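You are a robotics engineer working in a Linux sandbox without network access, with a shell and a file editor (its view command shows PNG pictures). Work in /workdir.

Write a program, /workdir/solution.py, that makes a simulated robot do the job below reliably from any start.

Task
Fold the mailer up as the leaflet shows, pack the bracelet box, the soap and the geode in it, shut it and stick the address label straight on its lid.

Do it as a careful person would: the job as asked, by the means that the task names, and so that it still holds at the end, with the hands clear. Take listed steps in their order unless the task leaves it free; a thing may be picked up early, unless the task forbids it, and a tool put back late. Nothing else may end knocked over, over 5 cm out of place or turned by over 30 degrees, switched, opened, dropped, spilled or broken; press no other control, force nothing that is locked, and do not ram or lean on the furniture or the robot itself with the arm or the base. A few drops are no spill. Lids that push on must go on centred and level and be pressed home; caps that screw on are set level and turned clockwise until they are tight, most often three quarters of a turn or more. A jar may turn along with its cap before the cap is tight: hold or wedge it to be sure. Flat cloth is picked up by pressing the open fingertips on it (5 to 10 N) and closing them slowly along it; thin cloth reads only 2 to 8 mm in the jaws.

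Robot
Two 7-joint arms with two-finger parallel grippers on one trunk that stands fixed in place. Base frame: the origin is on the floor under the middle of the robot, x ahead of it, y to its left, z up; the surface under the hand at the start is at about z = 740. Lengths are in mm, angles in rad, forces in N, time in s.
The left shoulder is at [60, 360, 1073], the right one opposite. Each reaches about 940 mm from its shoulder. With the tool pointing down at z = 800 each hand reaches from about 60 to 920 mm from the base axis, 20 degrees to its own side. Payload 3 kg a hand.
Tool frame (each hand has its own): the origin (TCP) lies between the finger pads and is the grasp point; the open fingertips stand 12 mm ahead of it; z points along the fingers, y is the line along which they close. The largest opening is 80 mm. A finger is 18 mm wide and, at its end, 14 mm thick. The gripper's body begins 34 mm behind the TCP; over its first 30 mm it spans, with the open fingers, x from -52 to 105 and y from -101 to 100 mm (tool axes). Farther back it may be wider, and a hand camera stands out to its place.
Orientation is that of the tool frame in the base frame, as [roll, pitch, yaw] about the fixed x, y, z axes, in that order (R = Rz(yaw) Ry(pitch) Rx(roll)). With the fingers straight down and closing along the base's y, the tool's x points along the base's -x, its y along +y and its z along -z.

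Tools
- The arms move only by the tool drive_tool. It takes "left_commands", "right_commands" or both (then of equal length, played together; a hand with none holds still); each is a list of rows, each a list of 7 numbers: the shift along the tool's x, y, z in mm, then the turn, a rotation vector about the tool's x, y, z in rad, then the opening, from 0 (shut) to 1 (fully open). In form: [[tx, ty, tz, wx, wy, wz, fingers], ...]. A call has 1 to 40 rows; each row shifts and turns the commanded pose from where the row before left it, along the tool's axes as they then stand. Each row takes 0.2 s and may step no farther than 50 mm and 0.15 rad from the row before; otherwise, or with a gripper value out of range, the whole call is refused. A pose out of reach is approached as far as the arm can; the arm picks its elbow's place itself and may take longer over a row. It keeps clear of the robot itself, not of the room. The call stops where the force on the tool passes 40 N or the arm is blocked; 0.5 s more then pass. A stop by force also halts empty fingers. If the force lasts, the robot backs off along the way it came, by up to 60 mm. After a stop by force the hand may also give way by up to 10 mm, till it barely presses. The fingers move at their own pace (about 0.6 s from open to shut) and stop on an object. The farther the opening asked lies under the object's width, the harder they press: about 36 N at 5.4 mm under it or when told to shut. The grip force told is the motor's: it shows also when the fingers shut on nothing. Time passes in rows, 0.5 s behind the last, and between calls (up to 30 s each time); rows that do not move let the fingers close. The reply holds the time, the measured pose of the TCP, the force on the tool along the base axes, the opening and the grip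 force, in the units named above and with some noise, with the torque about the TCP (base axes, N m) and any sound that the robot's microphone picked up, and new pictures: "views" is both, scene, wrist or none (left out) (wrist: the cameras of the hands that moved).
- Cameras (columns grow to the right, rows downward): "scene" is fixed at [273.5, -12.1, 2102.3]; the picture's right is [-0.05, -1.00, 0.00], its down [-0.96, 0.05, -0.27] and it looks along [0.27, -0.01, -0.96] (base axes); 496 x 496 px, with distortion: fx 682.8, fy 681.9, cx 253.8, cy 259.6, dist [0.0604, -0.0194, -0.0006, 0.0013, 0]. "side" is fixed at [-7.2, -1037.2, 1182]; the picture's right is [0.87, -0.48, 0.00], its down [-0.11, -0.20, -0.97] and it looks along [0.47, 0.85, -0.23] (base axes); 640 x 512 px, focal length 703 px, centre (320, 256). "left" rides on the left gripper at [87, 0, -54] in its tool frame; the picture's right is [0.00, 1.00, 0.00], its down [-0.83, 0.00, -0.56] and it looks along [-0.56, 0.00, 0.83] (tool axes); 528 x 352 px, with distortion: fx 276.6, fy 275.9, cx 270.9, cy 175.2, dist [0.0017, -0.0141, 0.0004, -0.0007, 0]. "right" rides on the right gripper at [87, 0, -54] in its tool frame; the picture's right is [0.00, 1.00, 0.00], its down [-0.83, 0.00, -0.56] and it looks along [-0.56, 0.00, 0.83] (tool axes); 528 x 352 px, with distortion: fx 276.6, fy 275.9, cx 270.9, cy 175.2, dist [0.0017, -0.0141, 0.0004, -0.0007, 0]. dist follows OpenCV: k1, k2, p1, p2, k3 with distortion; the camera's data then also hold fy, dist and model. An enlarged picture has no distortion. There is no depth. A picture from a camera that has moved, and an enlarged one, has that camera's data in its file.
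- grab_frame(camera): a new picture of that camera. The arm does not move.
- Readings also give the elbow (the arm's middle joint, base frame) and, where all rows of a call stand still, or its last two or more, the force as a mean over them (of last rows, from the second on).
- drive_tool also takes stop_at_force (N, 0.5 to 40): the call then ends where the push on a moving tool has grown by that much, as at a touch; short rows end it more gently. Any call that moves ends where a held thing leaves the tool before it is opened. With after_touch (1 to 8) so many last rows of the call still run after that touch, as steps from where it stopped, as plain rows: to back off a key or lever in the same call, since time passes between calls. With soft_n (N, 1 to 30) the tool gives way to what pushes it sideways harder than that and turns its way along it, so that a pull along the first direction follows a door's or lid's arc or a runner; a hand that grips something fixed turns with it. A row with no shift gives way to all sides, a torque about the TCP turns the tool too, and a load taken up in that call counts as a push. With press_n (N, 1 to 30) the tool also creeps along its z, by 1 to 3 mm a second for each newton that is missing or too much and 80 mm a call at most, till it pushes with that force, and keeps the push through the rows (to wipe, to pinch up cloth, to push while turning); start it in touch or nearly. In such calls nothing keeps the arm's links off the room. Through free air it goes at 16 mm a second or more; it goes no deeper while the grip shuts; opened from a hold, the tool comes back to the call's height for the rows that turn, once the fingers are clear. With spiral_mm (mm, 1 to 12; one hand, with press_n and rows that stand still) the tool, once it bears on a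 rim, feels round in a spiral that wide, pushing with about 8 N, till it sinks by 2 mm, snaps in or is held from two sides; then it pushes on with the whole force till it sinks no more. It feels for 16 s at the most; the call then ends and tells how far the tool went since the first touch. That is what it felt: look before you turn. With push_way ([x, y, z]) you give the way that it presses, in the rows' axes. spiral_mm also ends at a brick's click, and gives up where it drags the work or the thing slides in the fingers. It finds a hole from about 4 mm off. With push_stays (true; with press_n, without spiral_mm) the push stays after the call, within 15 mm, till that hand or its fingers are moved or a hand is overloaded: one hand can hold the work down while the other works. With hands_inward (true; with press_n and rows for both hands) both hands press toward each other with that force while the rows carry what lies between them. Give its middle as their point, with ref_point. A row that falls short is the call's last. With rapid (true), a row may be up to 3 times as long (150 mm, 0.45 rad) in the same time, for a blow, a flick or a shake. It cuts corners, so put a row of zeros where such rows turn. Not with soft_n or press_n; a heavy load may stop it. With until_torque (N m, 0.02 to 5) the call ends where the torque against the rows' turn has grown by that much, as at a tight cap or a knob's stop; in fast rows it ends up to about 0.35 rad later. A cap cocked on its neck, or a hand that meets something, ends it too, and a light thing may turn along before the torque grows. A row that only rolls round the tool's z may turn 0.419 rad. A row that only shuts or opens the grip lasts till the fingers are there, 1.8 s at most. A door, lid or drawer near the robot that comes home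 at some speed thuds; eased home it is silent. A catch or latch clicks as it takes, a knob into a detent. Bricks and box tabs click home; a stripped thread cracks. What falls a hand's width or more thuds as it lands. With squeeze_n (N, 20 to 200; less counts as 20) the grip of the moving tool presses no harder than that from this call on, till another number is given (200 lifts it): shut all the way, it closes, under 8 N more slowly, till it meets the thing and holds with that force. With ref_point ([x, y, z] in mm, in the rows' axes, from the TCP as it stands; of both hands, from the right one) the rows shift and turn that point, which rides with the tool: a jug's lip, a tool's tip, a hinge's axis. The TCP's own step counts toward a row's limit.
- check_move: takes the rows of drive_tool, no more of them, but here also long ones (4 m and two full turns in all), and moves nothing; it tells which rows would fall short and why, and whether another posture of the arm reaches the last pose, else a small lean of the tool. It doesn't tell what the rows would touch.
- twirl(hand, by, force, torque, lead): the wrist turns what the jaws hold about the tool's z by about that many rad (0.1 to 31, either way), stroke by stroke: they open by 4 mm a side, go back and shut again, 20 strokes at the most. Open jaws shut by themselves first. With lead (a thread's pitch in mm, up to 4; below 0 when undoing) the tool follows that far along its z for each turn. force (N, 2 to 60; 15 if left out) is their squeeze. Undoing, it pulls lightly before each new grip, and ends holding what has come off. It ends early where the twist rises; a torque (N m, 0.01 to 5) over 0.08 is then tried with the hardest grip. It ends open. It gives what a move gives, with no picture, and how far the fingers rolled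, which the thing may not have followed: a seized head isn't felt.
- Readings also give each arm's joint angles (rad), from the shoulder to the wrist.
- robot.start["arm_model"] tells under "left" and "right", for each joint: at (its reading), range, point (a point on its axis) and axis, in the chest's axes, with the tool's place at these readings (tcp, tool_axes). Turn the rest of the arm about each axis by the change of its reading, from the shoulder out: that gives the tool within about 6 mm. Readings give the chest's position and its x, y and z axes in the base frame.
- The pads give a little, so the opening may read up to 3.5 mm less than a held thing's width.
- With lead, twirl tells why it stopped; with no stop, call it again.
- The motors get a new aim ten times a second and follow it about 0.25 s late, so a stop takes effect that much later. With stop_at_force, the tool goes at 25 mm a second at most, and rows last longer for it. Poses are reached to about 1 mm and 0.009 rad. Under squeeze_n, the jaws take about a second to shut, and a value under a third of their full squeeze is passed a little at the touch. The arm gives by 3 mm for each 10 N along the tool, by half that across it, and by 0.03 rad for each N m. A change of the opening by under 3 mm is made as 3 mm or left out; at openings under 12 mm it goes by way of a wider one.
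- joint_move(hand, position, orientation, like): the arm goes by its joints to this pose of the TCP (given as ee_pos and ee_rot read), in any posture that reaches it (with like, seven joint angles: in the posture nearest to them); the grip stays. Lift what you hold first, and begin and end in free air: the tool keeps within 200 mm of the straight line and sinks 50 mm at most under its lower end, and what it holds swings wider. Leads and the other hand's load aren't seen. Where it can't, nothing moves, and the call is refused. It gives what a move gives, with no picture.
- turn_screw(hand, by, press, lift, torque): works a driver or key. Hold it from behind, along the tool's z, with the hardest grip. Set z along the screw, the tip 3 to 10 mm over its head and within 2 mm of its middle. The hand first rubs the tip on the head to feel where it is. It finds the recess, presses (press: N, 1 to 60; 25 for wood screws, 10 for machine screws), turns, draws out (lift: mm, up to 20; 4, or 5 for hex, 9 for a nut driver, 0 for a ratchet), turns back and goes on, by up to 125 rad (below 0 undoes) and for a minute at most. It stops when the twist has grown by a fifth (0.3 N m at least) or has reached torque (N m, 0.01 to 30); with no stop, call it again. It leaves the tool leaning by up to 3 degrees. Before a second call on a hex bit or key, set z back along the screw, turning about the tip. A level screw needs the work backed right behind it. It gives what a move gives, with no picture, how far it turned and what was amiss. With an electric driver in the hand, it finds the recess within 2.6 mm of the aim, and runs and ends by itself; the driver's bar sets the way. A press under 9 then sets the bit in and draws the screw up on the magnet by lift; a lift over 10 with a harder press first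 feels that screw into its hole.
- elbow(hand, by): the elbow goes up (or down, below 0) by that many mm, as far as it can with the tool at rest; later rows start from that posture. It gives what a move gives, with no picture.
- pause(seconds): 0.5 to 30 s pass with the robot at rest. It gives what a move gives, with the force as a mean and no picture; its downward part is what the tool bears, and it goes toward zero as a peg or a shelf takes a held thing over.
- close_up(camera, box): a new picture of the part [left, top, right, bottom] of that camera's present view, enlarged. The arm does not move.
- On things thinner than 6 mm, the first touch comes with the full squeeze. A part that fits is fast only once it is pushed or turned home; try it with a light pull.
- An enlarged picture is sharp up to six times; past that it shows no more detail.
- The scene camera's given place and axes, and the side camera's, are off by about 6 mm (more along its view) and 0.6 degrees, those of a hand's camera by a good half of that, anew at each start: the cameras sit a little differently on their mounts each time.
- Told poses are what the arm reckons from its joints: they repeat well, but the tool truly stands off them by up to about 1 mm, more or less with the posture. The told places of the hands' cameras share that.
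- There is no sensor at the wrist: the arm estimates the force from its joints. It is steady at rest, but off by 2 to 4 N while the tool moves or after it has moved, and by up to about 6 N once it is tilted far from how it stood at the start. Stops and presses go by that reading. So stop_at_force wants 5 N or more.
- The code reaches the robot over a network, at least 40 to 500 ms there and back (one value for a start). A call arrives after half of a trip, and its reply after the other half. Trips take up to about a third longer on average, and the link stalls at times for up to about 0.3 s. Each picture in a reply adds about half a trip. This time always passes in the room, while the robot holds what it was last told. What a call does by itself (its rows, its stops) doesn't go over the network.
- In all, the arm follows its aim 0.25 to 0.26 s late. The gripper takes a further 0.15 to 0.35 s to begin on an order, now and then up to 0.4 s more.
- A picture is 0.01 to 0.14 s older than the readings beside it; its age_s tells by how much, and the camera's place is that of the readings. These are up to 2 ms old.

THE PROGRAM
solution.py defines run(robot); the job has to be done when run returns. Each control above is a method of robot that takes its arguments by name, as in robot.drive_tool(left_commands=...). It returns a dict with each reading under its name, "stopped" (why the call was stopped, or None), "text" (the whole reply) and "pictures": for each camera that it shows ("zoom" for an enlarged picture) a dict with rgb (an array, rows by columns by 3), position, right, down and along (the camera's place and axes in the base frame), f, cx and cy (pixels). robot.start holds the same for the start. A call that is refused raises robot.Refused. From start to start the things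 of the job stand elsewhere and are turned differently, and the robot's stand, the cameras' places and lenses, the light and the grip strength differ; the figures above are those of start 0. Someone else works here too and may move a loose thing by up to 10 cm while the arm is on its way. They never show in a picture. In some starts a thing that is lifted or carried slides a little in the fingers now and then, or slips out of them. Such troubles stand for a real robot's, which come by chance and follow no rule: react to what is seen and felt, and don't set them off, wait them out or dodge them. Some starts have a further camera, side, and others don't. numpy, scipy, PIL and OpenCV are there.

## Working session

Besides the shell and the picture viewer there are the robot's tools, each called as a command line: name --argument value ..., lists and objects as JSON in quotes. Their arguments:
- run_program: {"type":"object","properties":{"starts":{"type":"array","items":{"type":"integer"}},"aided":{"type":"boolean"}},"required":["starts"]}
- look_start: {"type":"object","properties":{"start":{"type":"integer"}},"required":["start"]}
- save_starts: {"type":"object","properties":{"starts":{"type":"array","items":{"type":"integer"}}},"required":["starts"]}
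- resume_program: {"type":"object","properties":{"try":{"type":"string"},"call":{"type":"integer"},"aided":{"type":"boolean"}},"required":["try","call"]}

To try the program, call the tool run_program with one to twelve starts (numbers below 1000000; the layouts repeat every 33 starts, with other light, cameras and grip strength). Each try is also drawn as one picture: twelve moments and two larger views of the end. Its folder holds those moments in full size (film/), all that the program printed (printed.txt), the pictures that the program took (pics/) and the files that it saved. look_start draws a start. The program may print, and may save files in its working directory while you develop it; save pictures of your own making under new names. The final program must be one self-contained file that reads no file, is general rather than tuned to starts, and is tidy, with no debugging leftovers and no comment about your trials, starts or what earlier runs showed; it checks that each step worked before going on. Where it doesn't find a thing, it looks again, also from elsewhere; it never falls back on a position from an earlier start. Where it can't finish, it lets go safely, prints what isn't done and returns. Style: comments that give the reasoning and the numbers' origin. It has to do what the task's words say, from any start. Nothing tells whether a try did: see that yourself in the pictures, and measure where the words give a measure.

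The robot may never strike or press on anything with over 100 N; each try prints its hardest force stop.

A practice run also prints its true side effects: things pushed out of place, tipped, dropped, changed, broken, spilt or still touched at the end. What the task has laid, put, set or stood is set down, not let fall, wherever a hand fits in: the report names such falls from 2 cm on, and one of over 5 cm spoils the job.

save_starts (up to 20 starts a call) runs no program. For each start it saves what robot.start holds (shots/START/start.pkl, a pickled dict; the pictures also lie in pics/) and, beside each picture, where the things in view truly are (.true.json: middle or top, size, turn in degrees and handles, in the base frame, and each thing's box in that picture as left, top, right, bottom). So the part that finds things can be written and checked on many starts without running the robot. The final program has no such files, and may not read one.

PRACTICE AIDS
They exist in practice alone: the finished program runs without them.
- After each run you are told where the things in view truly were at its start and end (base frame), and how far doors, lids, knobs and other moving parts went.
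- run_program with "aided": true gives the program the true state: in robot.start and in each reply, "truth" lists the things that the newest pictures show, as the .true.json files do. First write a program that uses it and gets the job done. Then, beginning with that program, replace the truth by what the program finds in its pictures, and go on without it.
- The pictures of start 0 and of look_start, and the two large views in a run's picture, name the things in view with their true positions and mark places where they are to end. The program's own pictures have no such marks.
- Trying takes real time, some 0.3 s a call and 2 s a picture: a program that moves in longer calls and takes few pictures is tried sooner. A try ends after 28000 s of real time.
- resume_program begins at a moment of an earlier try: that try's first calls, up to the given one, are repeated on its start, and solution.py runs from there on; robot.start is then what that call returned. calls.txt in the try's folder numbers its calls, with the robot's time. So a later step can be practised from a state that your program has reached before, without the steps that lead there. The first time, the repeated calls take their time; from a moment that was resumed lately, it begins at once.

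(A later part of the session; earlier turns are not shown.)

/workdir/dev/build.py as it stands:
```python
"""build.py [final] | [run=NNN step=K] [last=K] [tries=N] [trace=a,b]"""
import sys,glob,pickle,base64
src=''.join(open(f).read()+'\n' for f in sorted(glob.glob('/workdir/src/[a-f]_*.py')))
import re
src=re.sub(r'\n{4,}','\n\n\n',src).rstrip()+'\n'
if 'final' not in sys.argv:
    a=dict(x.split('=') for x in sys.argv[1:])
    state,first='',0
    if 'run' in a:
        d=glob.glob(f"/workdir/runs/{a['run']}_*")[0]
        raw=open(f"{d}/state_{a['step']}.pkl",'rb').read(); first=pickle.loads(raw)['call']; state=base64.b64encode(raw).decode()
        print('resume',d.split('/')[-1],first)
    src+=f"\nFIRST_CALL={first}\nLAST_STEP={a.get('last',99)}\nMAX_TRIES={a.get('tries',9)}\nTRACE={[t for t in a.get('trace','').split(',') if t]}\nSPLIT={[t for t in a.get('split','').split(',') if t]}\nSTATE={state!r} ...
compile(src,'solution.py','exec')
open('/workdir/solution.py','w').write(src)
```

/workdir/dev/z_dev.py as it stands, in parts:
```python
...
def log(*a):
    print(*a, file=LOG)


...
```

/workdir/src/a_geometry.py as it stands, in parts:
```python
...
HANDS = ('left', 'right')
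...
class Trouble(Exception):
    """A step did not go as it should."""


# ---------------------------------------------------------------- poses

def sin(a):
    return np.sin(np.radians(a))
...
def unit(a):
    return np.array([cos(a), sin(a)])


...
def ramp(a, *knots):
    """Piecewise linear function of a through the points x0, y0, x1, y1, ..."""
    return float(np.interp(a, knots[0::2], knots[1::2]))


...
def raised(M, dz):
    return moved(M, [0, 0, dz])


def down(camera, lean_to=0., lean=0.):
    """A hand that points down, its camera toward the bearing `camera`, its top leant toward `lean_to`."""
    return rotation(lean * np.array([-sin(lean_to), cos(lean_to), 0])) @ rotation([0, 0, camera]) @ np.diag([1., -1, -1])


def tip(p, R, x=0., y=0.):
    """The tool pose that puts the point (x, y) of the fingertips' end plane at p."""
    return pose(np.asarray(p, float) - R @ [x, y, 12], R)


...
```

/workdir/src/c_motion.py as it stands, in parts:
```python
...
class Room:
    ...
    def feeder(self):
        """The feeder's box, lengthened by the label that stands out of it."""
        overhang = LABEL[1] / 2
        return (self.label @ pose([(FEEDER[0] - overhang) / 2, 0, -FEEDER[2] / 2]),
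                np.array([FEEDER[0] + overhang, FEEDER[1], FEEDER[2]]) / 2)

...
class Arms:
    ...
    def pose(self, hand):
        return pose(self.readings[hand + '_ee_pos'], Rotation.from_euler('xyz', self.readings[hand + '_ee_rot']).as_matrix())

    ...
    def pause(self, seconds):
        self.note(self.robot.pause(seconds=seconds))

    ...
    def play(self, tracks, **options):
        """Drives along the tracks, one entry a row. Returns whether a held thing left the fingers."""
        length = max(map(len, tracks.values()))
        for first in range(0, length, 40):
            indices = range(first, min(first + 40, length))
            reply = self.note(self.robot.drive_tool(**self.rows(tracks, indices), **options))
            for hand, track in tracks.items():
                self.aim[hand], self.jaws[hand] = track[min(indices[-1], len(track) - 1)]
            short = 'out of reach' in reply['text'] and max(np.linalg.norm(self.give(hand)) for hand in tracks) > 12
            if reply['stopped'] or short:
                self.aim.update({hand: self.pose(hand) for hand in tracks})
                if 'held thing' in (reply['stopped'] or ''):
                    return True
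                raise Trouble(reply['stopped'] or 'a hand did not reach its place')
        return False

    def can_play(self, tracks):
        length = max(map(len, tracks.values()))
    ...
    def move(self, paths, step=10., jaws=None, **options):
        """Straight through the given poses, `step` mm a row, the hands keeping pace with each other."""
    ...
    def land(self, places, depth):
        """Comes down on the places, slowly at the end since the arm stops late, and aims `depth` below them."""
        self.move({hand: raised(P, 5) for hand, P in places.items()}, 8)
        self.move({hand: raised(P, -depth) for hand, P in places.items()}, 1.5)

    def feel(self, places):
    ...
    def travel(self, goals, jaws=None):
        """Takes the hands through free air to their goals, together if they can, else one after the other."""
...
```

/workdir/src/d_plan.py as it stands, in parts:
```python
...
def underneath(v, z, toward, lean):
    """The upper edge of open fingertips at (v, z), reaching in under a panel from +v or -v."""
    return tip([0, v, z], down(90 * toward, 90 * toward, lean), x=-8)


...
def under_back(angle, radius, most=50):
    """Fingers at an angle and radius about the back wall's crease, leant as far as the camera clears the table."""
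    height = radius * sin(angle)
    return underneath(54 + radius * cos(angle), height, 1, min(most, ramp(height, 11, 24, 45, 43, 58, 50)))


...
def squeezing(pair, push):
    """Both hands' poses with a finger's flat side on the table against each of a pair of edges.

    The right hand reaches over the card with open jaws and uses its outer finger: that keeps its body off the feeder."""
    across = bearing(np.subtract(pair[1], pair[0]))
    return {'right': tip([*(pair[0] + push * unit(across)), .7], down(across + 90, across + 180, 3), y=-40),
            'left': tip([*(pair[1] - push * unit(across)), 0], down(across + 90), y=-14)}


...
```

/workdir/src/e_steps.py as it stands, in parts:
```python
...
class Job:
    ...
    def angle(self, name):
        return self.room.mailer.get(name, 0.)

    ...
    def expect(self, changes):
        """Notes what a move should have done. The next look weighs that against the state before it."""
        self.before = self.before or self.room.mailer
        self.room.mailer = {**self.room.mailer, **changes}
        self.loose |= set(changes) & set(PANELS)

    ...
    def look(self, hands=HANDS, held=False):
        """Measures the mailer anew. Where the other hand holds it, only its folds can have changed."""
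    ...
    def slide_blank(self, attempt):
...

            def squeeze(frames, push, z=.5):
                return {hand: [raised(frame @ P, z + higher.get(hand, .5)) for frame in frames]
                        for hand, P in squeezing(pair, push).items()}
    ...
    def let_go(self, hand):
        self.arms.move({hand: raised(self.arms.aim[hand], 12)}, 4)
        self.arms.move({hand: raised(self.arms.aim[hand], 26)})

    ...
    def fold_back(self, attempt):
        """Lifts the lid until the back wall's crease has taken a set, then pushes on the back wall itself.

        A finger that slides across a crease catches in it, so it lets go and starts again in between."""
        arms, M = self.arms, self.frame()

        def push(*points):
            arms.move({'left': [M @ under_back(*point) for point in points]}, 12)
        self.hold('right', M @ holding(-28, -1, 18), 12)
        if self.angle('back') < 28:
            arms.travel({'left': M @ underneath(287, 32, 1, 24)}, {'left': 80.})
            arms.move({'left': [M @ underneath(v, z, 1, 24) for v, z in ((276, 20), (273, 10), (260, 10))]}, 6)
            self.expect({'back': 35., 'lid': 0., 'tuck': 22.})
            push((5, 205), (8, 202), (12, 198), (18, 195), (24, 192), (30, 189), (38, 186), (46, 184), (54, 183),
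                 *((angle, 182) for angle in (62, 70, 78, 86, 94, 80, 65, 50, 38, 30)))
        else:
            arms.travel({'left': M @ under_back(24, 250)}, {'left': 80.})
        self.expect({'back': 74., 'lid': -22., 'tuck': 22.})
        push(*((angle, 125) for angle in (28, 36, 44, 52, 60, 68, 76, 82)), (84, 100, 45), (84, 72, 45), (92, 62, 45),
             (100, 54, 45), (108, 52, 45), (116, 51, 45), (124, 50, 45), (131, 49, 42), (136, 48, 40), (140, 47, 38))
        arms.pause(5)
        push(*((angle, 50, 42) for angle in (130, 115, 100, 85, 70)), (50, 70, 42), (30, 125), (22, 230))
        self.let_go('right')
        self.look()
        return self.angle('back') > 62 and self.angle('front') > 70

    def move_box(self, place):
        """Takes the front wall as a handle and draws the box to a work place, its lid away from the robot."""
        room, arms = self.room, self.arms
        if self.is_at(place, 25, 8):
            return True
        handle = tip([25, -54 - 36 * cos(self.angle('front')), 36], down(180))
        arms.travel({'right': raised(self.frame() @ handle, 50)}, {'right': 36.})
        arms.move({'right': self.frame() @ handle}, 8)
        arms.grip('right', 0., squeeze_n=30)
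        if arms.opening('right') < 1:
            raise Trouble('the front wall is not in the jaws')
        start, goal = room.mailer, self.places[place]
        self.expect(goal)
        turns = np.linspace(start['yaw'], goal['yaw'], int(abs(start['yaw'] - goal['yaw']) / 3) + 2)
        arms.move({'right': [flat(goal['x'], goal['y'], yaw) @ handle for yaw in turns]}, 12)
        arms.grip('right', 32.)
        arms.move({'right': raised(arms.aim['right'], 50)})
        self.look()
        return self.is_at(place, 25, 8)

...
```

```bash
cd /workdir; cat > dev/lg.sh <<'EOF'
#!/bin/bash
# lg.sh RUN[_startS] [STEP...]: summary of a run's log, or all calls of some steps
f=$(ls -d /workdir/runs/${1/\//_start}* | head -1)/log.txt; [[ $1 == */* ]] && f=/workdir/runs/${1/\//_start}/log.txt; shift
if [ -z "$1" ]; then grep -E "^====|LOOK|TROUBLE|RESULT False|STOP|SURVEY|heard|out of reach" $f | sed -E 's/np.float64//g; s/the force on the tool passed its limit//; s/ +/ /g; s/ \(from call ([0-9]+), ([0-9]+) s.*/ @\1 \2s/; s/lbe=90 lfe=90 //; s/rbe=90 rfe=90 //; s/lo=90 lt=93[^ ]* li=87[^ ]* //; s/ro=90 rt=93[^ ]* ri=87[^ ]* //; s/F=90 B=90 //; s/\[[0-9.]+s /[/' | cut -c1-${W:-230}
else for s in "$@"; do awk -v s="$s" '/^====/{p=($2==s)} p' $f | grep -v -E "grab_frame|close_up|CHECK|stand_by" | sed -E 's/ +/ /g; s/\[ /[/g; s/^([0-9]+) [0-9]+s [a-z_]+:/\1 /; s/>[a-z_]+:/>/g; s/ o80.0//g; s/([0-9]{3})\.[0-9]? /\1 /g' | cut -c1-${W:-200}; done; fi
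EOF
sed -i 's|d=glob.glob(f"/workdir/runs/{a\[.run.\]}_\*")\[0\]|d="/workdir/runs/"+a["run"].replace("/","_start") if "/" in a["run"] else glob.glob("/workdir/runs/"+a["run"]+"_*")[0]|' dev/build.py; dev/lg.sh 069/3; dev/lg.sh 069/3 2; dev/lg.sh 069/14
```

```text
==== 0 find the things @0 0s
 SURVEY x=609 y=-110 yaw=107 edge 400.0 {'walls': {'x': (525.0), 'y': -70.0, 'yaw': 0.0}, 'sides': {'x': (525.0), 'y': 30.0, 'yaw': -90.0}, 'lid': {'x': (525.0), 'y': 30.0, 'yaw': -90.0}} {'scene': array([ 0.7, 0.6, 10.8, -0. , 0.
==== 1 clear the ground @26 19s
 LOOK x=609 y=-110 yaw=107 [1.00]
==== 2 slide the blank into place @60 82s
67 97s slide_blank:1382 move 26 |l [568.1 55.6 752.3] F[-3 0 1] o0.0 |r [ 525.7 -195.7 754.8] F[ 2 1 -1] o80.0 STOP stopped in row 12 (left hand): at 42 N (the reading
 TROUBLE stopped in row 12 (left hand): at 42 N (the readings are from after the stop); the commanded pose is now the measured one
 LOOK x=619 y=-109 yaw=80 [1.00]
 LOOK x=610 y=-100 yaw=35 [1.00]
93 140s slide_blank:1371 feel 5 |l [420.5 120.4 752.4] F[ 0 -2 0] o0.0 |r [ 634.1 -182.6 754.9] F[ 0 2 -1] o80.0 STOP stopped in row 5 (left hand): at 40 N (the readings
 TROUBLE stopped in row 5 (left hand): at 40 N (the readings are from after the stop); the commanded pose is now the measured one
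 LOOK x=610 y=-100 yaw=35 [1.00]
==== 2 slide the blank into place (from call 60, 82 s, real 61 s)
62 1370 travel 18 |l [486 20.3 780.1] F[0 -1 0] o0.0 |r [567 -236 782.6] F[1 1 1]
63 1371 feel 3 |l [485 21.6 756.4] F[-2 -1 2] o0.0 |r [566 -237 759.5] F[1 2 -1]
64 1371 feel 5 |l [485 20.3 752.4] F[-2 1 9] o0.0 |r [566 -237 754.2] F[0 1 5] o79.8
65 1378 move 1 |l [485 20.5 752.4] F[0 0 2] o0.0 |r [566 -237 754.4] F[1 2 3]
66 1379 move 4 |l [489 12.3 752.8] F[-2 6 1] o0.0 |r [564 -229 754.8] F[4 -7 -1]
67 1382 move 26 |l [568 55.6 752.3] F[-3 0 1] o0.0 |r [525 -195 754.8] F[2 1 -1] STOP stopped in row 12 (left hand): the force on the tool passed its limit at 42 N (the reading
 TROUBLE stopped in row 12 (left hand): the force on the tool passed its limit at 42 N (the readings are from after the stop); the commanded pose is now the measured one
68 1837 withdraw pause |l [568 54.9 752.6] F[-2 1 0] o0.0 |r [525 -196 754.6] F[2 -1 0]
69 1837 withdraw 11 |l [568 54.2 807.4] F[-1 -1 1] o0.0
70 1837 withdraw 11 |r [525 -198 809.8] F[1 1 -1]
 LOOK x=619 y=-109 yaw=80 [0.2s 1.00]
77 1370 travel 16 |l [570 63.5 779.8] F[0 0 0] o0.0 |r [522 -202 782.8] F[0 1 0]
78 1371 feel 3 |l [570 64.3 757 ] F[-1 -2 1] o0.0 |r [523 -203 759.9] F[0 2 2]
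79 1371 feel 5 |l [570 64.4 752.4] F[-3 -1 7] o0.0 |r [523 -203 754.5] F[1 2 5]
80 1378 move 1 |l [570 64.2 753.2] F[0 -2 0] o0.0 |r [523 -203 754.7] F[2 3 1]
81 1379 move 4 |l [569 55.7 753.3] F[2 4 1] o0.0 |r [524 -193 754.7] F[1 -6 1]
82 1382 move 16 |l [690 53.1 753.3] F[2 2 1] o0.0 |r [483 -93.3 754.7] F[-3 0 0]
83 1383 move 3 |l [696 56.1 753.3] F[-2 -1 0] o0.0 |r [477 -98. 755.3] F[2 1 0]
84 1384 move 3 |l [696 56. 780.3] F[1 -2 0] o0.0 |r [477 -97.6 783 ] F[1 1 0]
 LOOK x=610 y=-100 yaw=35 [0.2s 1.00]
91 1370 travel 21 |l [419 121 779.8] F[0 -1 0] o0.0 |r [633 -182 782.7] F[1 2 0]
92 1371 feel 3 |l [420 120 757.7] F[-1 0 1] o0.0 |r [634 -182 760.2] F[3 1 -1]
93 1371 feel 5 |l [420 120 752.4] F[0 -2 0] o0.0 |r [634 -182 754.9] F[0 2 -1] STOP stopped in row 5 (left hand): the force on the tool passed its limit at 40 N (the readings
 TROUBLE stopped in row 5 (left hand): the force on the tool passed its limit at 40 N (the readings are from after the stop); the commanded pose is now the measured one
94 1837 withdraw pause |l [420 120 752.4] F[0 -2 -1] o0.0 |r [634 -182 755 ] F[0 2 -1]
95 1837 withdraw 11 |l [420 120 807.5] F[-1 0 -1] o0.0
96 1837 withdraw 11 |r [635 -185 809.9] F[1 2 -1]
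 LOOK x=610 y=-100 yaw=35 [0.2s 1.00]
==== 0 find the things @0 0s
 SURVEY x=532 y=33 yaw=-125 edge 350.0 {'walls': {'x': (520.0), 'y': 110.0, 'yaw': 0.0}, 'sides': {'x': (470.0), 'y': 200.0, 'yaw': -90.0}, 'lid': {'x': (520.0), 'y': 110.0, 'yaw': -90.0}} {'scene': array([ 3. , -1.7, 11.1, 0.1, 0
==== 1 clear the ground @26 22s
 TROUBLE the soap is not in the jaws
 LOOK x=532 y=33 yaw=-125 [1.00]
 LOOK x=532 y=33 yaw=-125 [1.00]
==== 2 slide the blank into place @100 152s
 LOOK x=500 y=109 yaw=-55 [1.00]
 LOOK x=519 y=110 yaw=-0 [1.00]
==== 3 fold the front wall @128 209s
 LOOK x=519 y=110 yaw=-0 F=21 [1.00]
 LOOK x=520 y=111 yaw=-0 F=80 [1.00]
==== 4 raise the end of the lid @166 270s
 LOOK x=520 y=111(+1.0) yaw=-0 F=80 T=22 [1.00]
==== 5 fold the back wall @186 304s
196 333s fold_back:1467 move 34 |l [523.3 309.7 811.2] F[ 0 3 -1] o79.9 STOP stopped in row 6 (right hand): at 42 N (the reading
 TROUBLE stopped in row 6 (right hand): at 42 N (the readings are from after the stop); the commanded pose is now the measured one
 LOOK x=525 y=78 yaw=3 F=79 B=29 T=22 [0.99]
211 363s fold_back:1467 move 40 |l [522.9 157.9 855.2] F[-4 4 20] o79.9 STOP stopped in row 31 (left hand): at 57 N (the reading
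 TROUBLE stopped in row 31 (left hand): at 57 N (the readings are from after the stop); the commanded pose is now the measured one
 LOOK - FAILED true: x=524 y=69 yaw=4 F=80 L=1 T=-28 lfe=-1 rfe=-1 []
 LOOK x=525 y=60(-9.1) yaw=4 F=64(-16.5) B=6 T=-27 [0.86]
```

View /workdir/runs/069_start3/film.png

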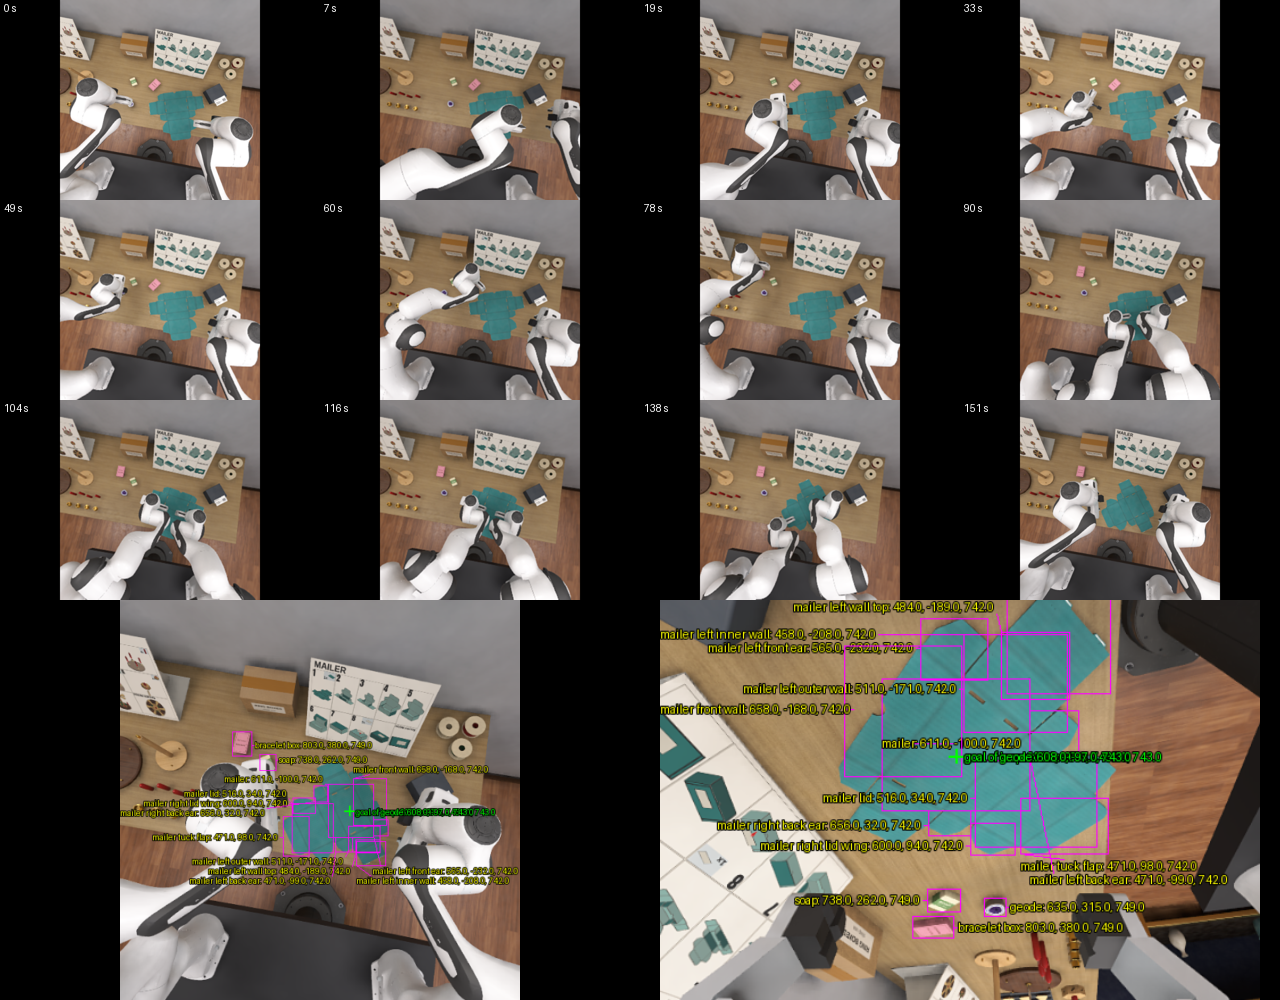

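```bash
cd /workdir && W=170 dev/lg.sh 069/14 3 4 5 | head -70; dev/lg.sh 069/14 1 | head -22; grep -A1 SURVEY runs/069_start14/log.txt | tail -1 | cut -c1-500
```

```text
==== 3 fold the front wall (from call 128, 209 s, real 153 s)
130 1422>1392 travel 13 |l [519 136 784.8] F[-1 0 0] o79.9
131 1422>1393 land 3 |l [519 135 762.1] F[-2 -1 0] o79.9
132 1422>1393 land 11 |l [519 136 757.1] F[-9 1 31] o79.9
138 1424>1406 travel 22 |r [543 -22.4 780.3] F[-1 2 2] o0.0
139 1424>1407 feel 3 |r [543 -22.8 757.7] F[-1 0 1] o0.0
140 1424>1407 feel 5 |r [543 -23.3 752.3] F[-1 0 6] o0.0
141 1424>1408 move 1 |r [544 -22.6 753 ] F[0 0 -1] o0.0
142 1424>1411 move 7 |r [544 -15.2 753.5] F[1 -6 0] o0.0
143 1424>1416 move 10 |r [544 0.1 792.6] F[-1 -7 1] o0.0
144 1424>1417 pause pause |l [519 136 757.1] F[-8 1 30] o79.9 |r [544 0.5 792.8] F[-1 -7 2] o0.0
145 1424>1418 move 7 |r [544 -22.3 806.6] F[-3 1 0] o0.0
 LOOK x=519 y=110 yaw=-0 F=21 [0.1s 1.00]
155 1429 travel 12 |r [518 -25.4 776.3] F[1 1 1] o79.9
156 1430 move 4 |r [519 -22.3 761.5] F[0 2 0] o79.9
157 1432 move 18 |r [519 75.7 779.2] F[-2 -4 8] o79.9
158 1434 pause pause |l [520 136 757.5] F[-7 1 30] o79.9 |r [519 76.2 778.7] F[-1 -4 6] o79.9
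159 1435 move 13 |r [518 3.8 817.4] F[-2 1 0] o79.9
160 1436>1396 move 3 |l [519 136 757.6] F[0 0 1] o79.9
161 1436>1397 move 3 |l [519 135 783.9] F[-1 0 0] o79.9
 LOOK x=520 y=111 yaw=-0 F=80 [0.2s 1.00]
 RESULT True
==== 4 raise the end of the lid (from call 166, 270 s, real 213 s)
168 1442>1392 travel 13 |r [520 258 786.3] F[0 2 1] o79.9
169 1442>1393 land 4 |r [521 258 761.3] F[1 0 2] o79.9
170 1442>1393 land 11 |r [521 259 757.4] F[-2 -5 22] o79.9
172 1443>1406 travel 16 |l [546 437 780.5] F[0 0 1] o79.9
173 1443>1407 feel 3 |l [546 437 756.8] F[0 0 0] o79.9
174 1443>1407 feel 5 |l [546 438 752.3] F[-3 0 8] o79.9
175 1443>1408 move 1 |l [545 437 752.4] F[0 0 0] o79.9
176 1443>1411 move 7 |l [546 432 752.6] F[-1 9 -1] o78.5
177 1443>1416 move 10 |l [545 418 788.3] F[0 9 1] o78.5
178 1443>1417 pause pause |l [546 418 788.9] F[-1 9 1] o78.9 |r [521 259 757.4] F[-2 -5 22] o79.9
179 1443>1418 move 7 |l [546 438 803.4] F[0 1 -1] o79.9
180 1445>1396 move 3 |r [520 259 757.7] F[1 1 3] o79.9
181 1445>1397 move 3 |r [520 259 783.2] F[0 1 3] o79.9
 LOOK x=520 y=111(+1.0) yaw=-0 F=80 T=22 [0.2s 1.00]
 RESULT True
==== 5 fold the back wall (from call 186, 304 s, real 239 s)
188 1457>1392 travel 14 |r [520 88. 785.2] F[0 2 1] o79.9
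189 1457>1393 land 3 |r [520 86.8 761.6] F[1 2 2] o79.9
190 1457>1393 land 12 |r [520 87. 756.9] F[-7 -6 28] o79.9
192 1459 travel 11 |l [520 411 779.4] F[0 1 2] o79.9
193 1460 move 8 |l [521 384 759 ] F[-2 6 -2] o79.9
194 1462 move 40 |l [520 233 914.1] F[-2 1 0] o79.9
195 1462 move 13 |l [520 336 833.4] F[-1 0 1] o79.9
196 1467 move 34 |l [523 309 811.2] F[0 3 -1] o79.9 STOP stopped in row 6 (right hand): the force on the tool passed its limit at 42 N (the reading
 TROUBLE stopped in row 6 (right hand): the force on the tool passed its limit at 42 N (the readings are from after the stop); the commanded pose is now the measured one
197 1837 withdraw pause |l [523 308 811.1] F[0 0 -2] o79.9 |r [521 86.8 757.5] F[1 0 4] o79.9
198 1837 withdraw 11 |l [522 343 850 ] F[-2 -1 -1] o79.9
199 1837 withdraw 11 |r [521 72.5 810.1] F[-1 0 -1] o79.9
 LOOK x=525 y=78 yaw=3 F=79 B=29 T=22 [0.5s 0.99]
206 1457>1392 travel 15 |r [526 54.1 784.5] F[-3 1 0] o79.9
207 1457>1393 land 3 |r [526 54.8 761.7] F[-1 1 1] o79.9
208 1457>1393 land 12 |r [526 54.3 757 ] F[-7 -6 25] o79.9
210 1465 travel 11 |l [507 375 844.3] F[-1 1 -2] o79.9
211 1467 move 40 |l [522 157 855.2] F[-4 4 20] o79.9 STOP stopped in row 31 (left hand): the force on the tool passed its limit at 57 N (the reading
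 TROUBLE stopped in row 31 (left hand): the force on the tool passed its limit at 57 N (the readings are from after the stop); the commanded pose is now the measured one
212 1837 withdraw pause |l [522 158 855.4] F[-5 5 21] o79.9 |r [527 54.6 757.4] F[-4 0 3] o79.9
213 1837 withdraw 11 |l [520 189 889.2] F[-1 0 -3] o79.9
214 1837 withdraw 11 |r [529 40.6 809.5] F[-2 1 0] o79.9
 LOOK - FAILED true: x=524 y=69 yaw=4 F=80 L=1 T=-28 lfe=-1 rfe=-1 [2.0s ]
 LOOK x=525 y=60(-9.1) yaw=4 F=64(-16.5) B=6 T=-27 [0.5s 0.86]
==== 1 clear the ground (from call 26, 22 s, real 20 s)
28 1323>1306>1267 travel 8 |l [545 363 860.9] F[-1 0 1] o79.9
 GOOD geode (array([547.2, 362.8]), 76) ([547.0, 364.0, 749.0], -111.0, 0)
31 1323>1306>1267 travel 11 |l [547 362 860.9] F[1 1 0] o79.9
 GOOD geode (array([546 , 365.5]), 64) ([547.0, 364.0, 749.0], -111.0, 0)
34 1323>1306>1279 travel 4 |l [546 365 795.4] F[1 -1 0] o70.0
35 1323>1306>1280 move 6 |l [546 365 762.3] F[-1 -1 1] o70.0
36 1323>1306>1281 grip 1 |l [546 365 762.1] F[-1 -1 1] o47.6
37 1323>1306>1287 move 5 |l [546 365 811.3] F[0 0 0] o47.6
39 1323>1310>1293 travel 26 |l [635 470 811.7] F[-1 -2 0] o47.6
40 1323>1310>1296 move 4 |l [635 470 772.3] F[-1 -1 0] o47.6
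41 1323>1310>1297 move 4 |l [635 470 762.5] F[-1 -1 1] o47.6
42 1323>1310>1299 grip 1 |l [635 470 762.6] F[-1 -1 2] o55.8
43 1323>1310>1300 move 5 |l [634 469 812.4] F[-2 0 -3] o55.8
45 1323>1306>1267 travel 34 |l [423 318 860.6] F[1 1 0] o79.6
 GOOD bracelet box (array([427.2, 319.7]), -32) ([426.0, 318.0, 749.0], -32.0, 0)
48 1323>1306>1279 travel 4 |l [426 320 795.8] F[-1 1 2] o79.6
49 1323>1306>1280 move 6 |l [427 319 761 ] F[0 0 0] o79.6
50 1323>1306>1281 grip 1 |l [427 319 761.1] F[1 -1 2] o54.7
51 1323>1306>1287 move 5 |l [426 319 811.1] F[1 0 0] o54.7
53 1323>1310>1293 travel 27 |l [563 604 812.7] F[0 0 0] o54.7
54 1323>1310>1296 move 5 |l [565 604 771.5] F[0 0 0] o54.7
    {'bracelet box': (array([424.9, 316.8]), -32, [426.0, 318.0, 749.0], -32.0), 'soap': (array([708.5, 257.7]), -35, [699.0, 266.0, 749.0], 179.0), 'geode': (array([545.8, 362.7]), 0, [547.0, 364.0, 749.0], -111.0)} [ 413.3 -290.2  815. ] 14.03624439239502 {'name': 'address label', 'centre': [412.0, -292.0, 815.0], 'size': [88.0, 46.0, 0.0], 'yaw': -77.0, 'tilt': 0, 'foot_top_z': [815.0, 816.0]}
```

View /workdir/runs/069_start14/film.png

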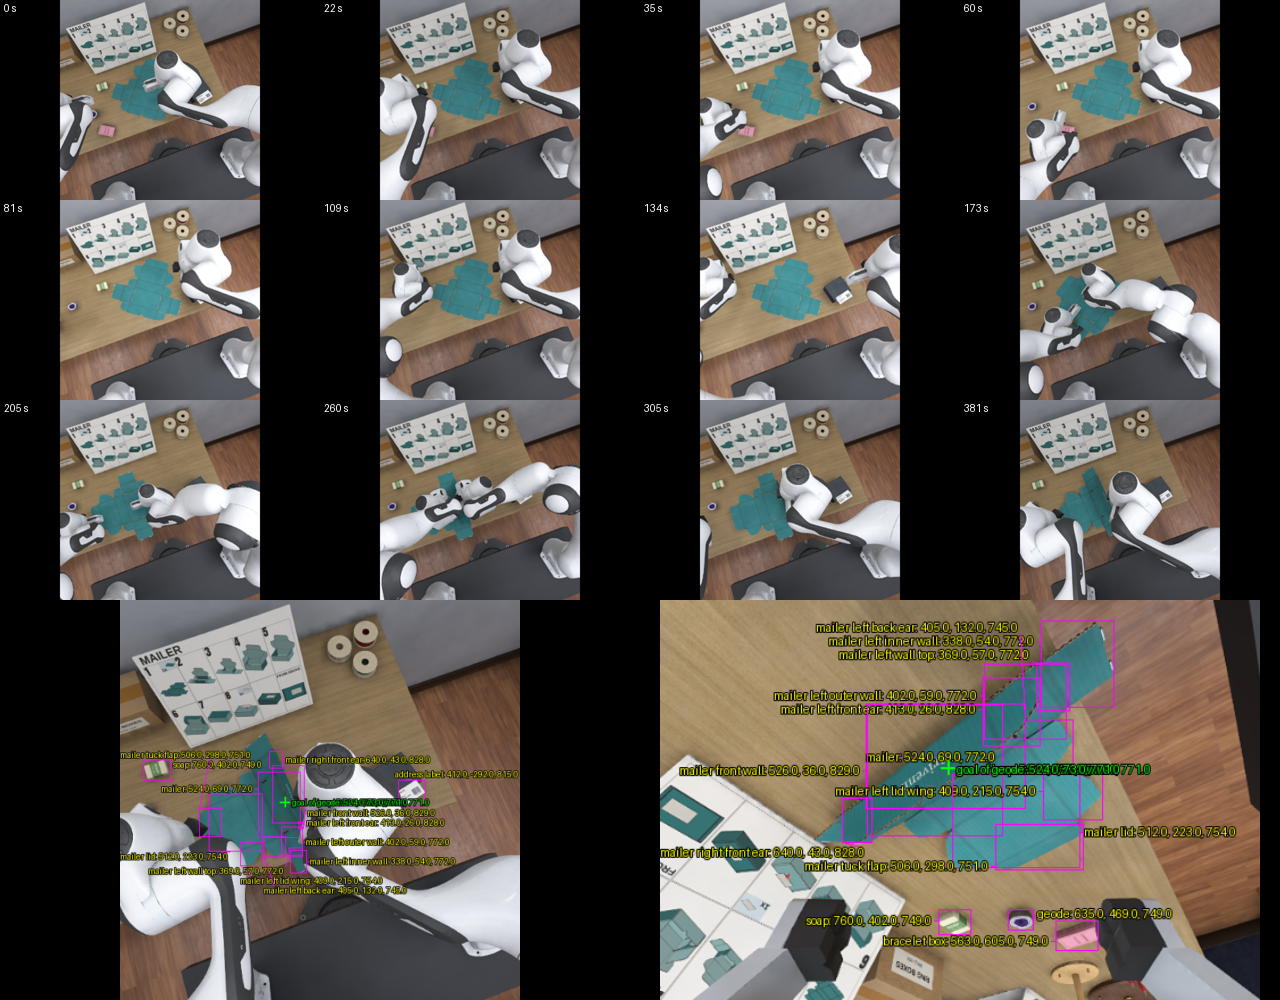

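```bash
cd /workdir && dev/lg.sh 069/14 1 | sed -n 23,60p | cut -c1-150; ls runs/069_start14/ | head -40; ls runs/069_start14/pics | head -5
```

```text
55 1323>1310>1297 move 4 |l [565 605 762 ] F[0 0 -1] o54.7
56 1323>1310>1299 grip 1 |l [565 605 761.9] F[0 0 0] o62.6
57 1323>1310>1300 move 5 |l [565 605 812 ] F[-1 1 -2] o62.6
59 1323>1306>1267 travel 25 |l [709 258 859.9] F[-1 0 0] o79.6
 GOOD soap (array([698.5, 267.7]), 0) ([699.0, 266.0, 749.0], 179.0, 0)
62 1323>1306>1267 travel 40 |l [700 385 880.6] F[-1 -1 1] o79.6
63 1323>1306>1267 travel 12 |l [699 265 860.2] F[-2 0 -1] o79.6
 GOOD soap (array([698.5, 263.7]), 0) ([699.0, 266.0, 749.0], 179.0, 0)
66 1323>1306>1279 travel 7 |l [697 263 796.5] F[0 0 2] o66.3
67 1323>1306>1280 move 6 |l [698 263 760.7] F[0 0 0] o66.3
68 1323>1306>1281 grip 1 |l [698 264 760.6] F[0 0 -1] o0.3
69 1323>1306>1283 grip 1 |l [698 264 760.6] F[0 0 0] o66.0
 TROUBLE the soap is not in the jaws
70 1837 withdraw pause |l [698 264 760.6] F[0 0 -1] o66.0 |r [525 -161 1049 ] F[1 -1 2] o79.9
71 1837 withdraw 11 |l [698 263 815 ] F[0 -1 -1] o66.0
 LOOK x=532 y=33 yaw=-125 [0.2s 1.00]
78 1323>1304>1252>1184 travel 12 |l [430 330 1072 ] F[-2 -2 0] o79.9 |r [430 -330 1072 ] F[1 -1 0] o79.9
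 GOOD soap None ([730.0, 330.0, 749.0], 180.0, 0)
83 1323>1306>1267 travel 17 |l [726 328 859.9] F[-3 0 0] o79.9
 GOOD soap (array([730.4, 326.7]), 0) ([730.0, 330.0, 749.0], 180.0, 0)
86 1323>1306>1279 travel 20 |l [731 327 796.4] F[-1 1 1] o64.9
87 1323>1306>1280 move 6 |l [730 327 760.4] F[-2 -1 0] o64.9
88 1323>1306>1281 grip 1 |l [729 326 760.5] F[-2 -1 0] o43.5
89 1323>1306>1287 move 5 |l [729 326 810.9] F[-2 -1 2] o43.5
91 1323>1310>1293 travel 7 |l [759 400 811 ] F[-1 0 0] o43.5
92 1323>1310>1296 move 4 |l [759 398 773.2] F[-1 3 -2] o43.5
93 1323>1310>1297 move 4 |l [760 399 762.4] F[-1 -1 -1] o43.5
94 1323>1310>1299 grip 1 |l [760 399 762.5] F[-1 -1 -1] o51.3
95 1323>1310>1300 move 5 |l [760 400 812.6] F[-1 0 -1] o51.3
 LOOK x=532 y=33 yaw=-125 [0.2s 1.00]
 RESULT True
calls.txt
film
film.png
good_26.pkl
good_29.pkl
good_32.pkl
good_46.pkl
good_60.pkl
good_64.pkl
good_81.pkl
good_84.pkl
log.txt
look_100.pkl
look_114.pkl
look_128.pkl
look_153.pkl
look_166.pkl
look_186.pkl
look_204.pkl
look_219.pkl
look_224.pkl
look_76.pkl
pics
printed.txt
solution.py
state_0.pkl
state_1.pkl
state_2.pkl
state_3.pkl
state_4.pkl
state_5.pkl
000_left.json
000_left.png
000_right.json
000_right.png
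000_scene.json
```

```bash
cd /workdir && python3 - <<'EOF'
s=open('src/a_geometry.py').read()
s=s.replace('''    """A step did not go as it should."""
''','''    """A step did not go as it should."""


class Knock(Trouble):
    """The robot stopped a move because a hand met something."""
''')
open('src/a_geometry.py','w').write(s)

s=open('src/c_motion.py').read()
s=s.replace('''                self.aim.update({hand: self.pose(hand) for hand in tracks})
                if 'held thing' in (reply['stopped'] or ''):
                    return True
                raise Trouble(reply['stopped'] or 'a hand did not reach its place')
''','''                if 'held thing' in (reply['stopped'] or ''):
                    self.aim.update({hand: self.pose(hand) for hand in tracks})
                    return True
                self.aim = {hand: self.pose(hand) for hand in HANDS}        # a stop slackens both arms
                raise Knock(reply['stopped']) if reply['stopped'] else Trouble('a hand did not reach its place')
''')
s=s.replace('''        self.move({hand: raised(P, 5) for hand, P in places.items()}, 8)
        self.move({hand: raised(P, -depth) for hand, P in places.items()}, 1.5)
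''','''        self.move({hand: raised(P, 4.5) for hand, P in places.items()}, 8)
        aims = {**self.aim, **{hand: raised(P, -depth) for hand, P in places.items()}}
        try:
            self.move({hand: aims[hand] for hand in places}, 1.2 if depth < 3 else 1.5)
        except Knock:       # the table is so hard that even this touch can trip the force stop
            self.move(aims, 1.2)
''')
open('src/c_motion.py','w').write(s)

s=open('src/d_plan.py').read()
s=s.replace("tip([*(pair[1] - push * unit(across)), 0], down(across + 90), y=-14)}","tip([*(pair[1] - push * unit(across)), 0], down(across + 90, across + 180, 2), y=-14)}")
s=s.replace('''    The right hand reaches over the card with open jaws and uses its outer finger: that keeps its body off the feeder."""''','''    The right hand reaches over the card with open jaws and uses its outer finger: that keeps its body off the feeder.
    Both lean a little, since a fingertip that comes down flat jars the arm."""''')
open('src/d_plan.py','w').write(s)

s=open('src/e_steps.py').read()
s=s.replace("def squeeze(frames, push, z=.5):","def squeeze(frames, push, z=1.1):")
a=s.index("        if self.angle('back') < 28:"); b=s.index("    def move_box")
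s=s[:a]+'''        if self.angle('back') < 33:
            if self.angle('back') < 12:
                arms.travel({'left': M @ underneath(287, 32, 1, 24)}, {'left': 80.})
                arms.move({'left': [M @ underneath(v, z, 1, 24) for v, z in ((276, 20), (273, 10), (260, 10))]}, 6)
            else:
                arms.travel({'left': M @ under_back(self.angle('back') - 6, 250)}, {'left': 80.})
            self.expect({'back': 42., 'lid': 0., 'tuck': 22.})
            push(*((angle, ramp(angle, 5, 205, 12, 198, 30, 189, 60, 182)) for angle in (
                5, 8, 12, 18, 24, 30, 38, 46, 54, 62, 70, 78, 86, 94, 100) if angle > self.before.get('back', 0) - 8))
            arms.pause(4)
            push(*((angle, 182) for angle in (85, 70, 55, 42, 32)), (26, 240))
            self.look(['left'], held=True)
        if self.angle('back') >= 33:
            first = min(self.angle('back') - 9, 45)
            arms.travel({'left': M @ under_back(first, 235)}, {'left': 80.})
            self.expect({'back': 74., 'lid': -22., 'tuck': 22.})
            push(*((angle, 125) for angle in np.linspace(first, 82, 8)), (84, 100, 45), (84, 72, 45), (92, 62, 45),
                 (100, 54, 45), (108, 52, 45), (116, 51, 45), (124, 50, 45), (131, 49, 42), (136, 48, 40), (140, 47, 38))
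            arms.pause(5)
            push(*((angle, 50, 42) for angle in (130, 115, 100, 85, 70)), (50, 70, 42), (30, 125), (22, 230))
        self.let_go('right')
        self.look()
        return self.angle('back') > 62 and self.angle('front') > 70

'''+s[b:]
s=s.replace("""            self.expect({'back': 42., 'lid': 0., 'tuck': 22.})
            push(*((angle, ramp(angle, 5, 205, 12, 198, 30, 189, 60, 182)) for angle in (
                5, 8, 12, 18, 24, 30, 38, 46, 54, 62, 70, 78, 86, 94, 100) if angle > self.before.get('back', 0) - 8))
""","""            angles = [angle for angle in (5, 8, 12, 18, 24, *range(30, 101, 7)) if angle > self.angle('back') - 8]
            self.expect({'back': 42., 'lid': 0., 'tuck': 22.})
            push(*((angle, ramp(angle, 5, 205, 12, 198, 30, 189, 60, 182)) for angle in angles))
""")
open('src/e_steps.py','w').write(s)
EOF
grep -n "def take" -B2 -A3 src/e_steps.py | head
```

```text
152-        raise Trouble(f'the {name} is not found')
153-
154:    def take(self, name, packing):
155-        """Picks a good up with the left hand, looking at it again from just above, as it may have been moved.
156-
157-        Returns its pose in the tool frame."""
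```

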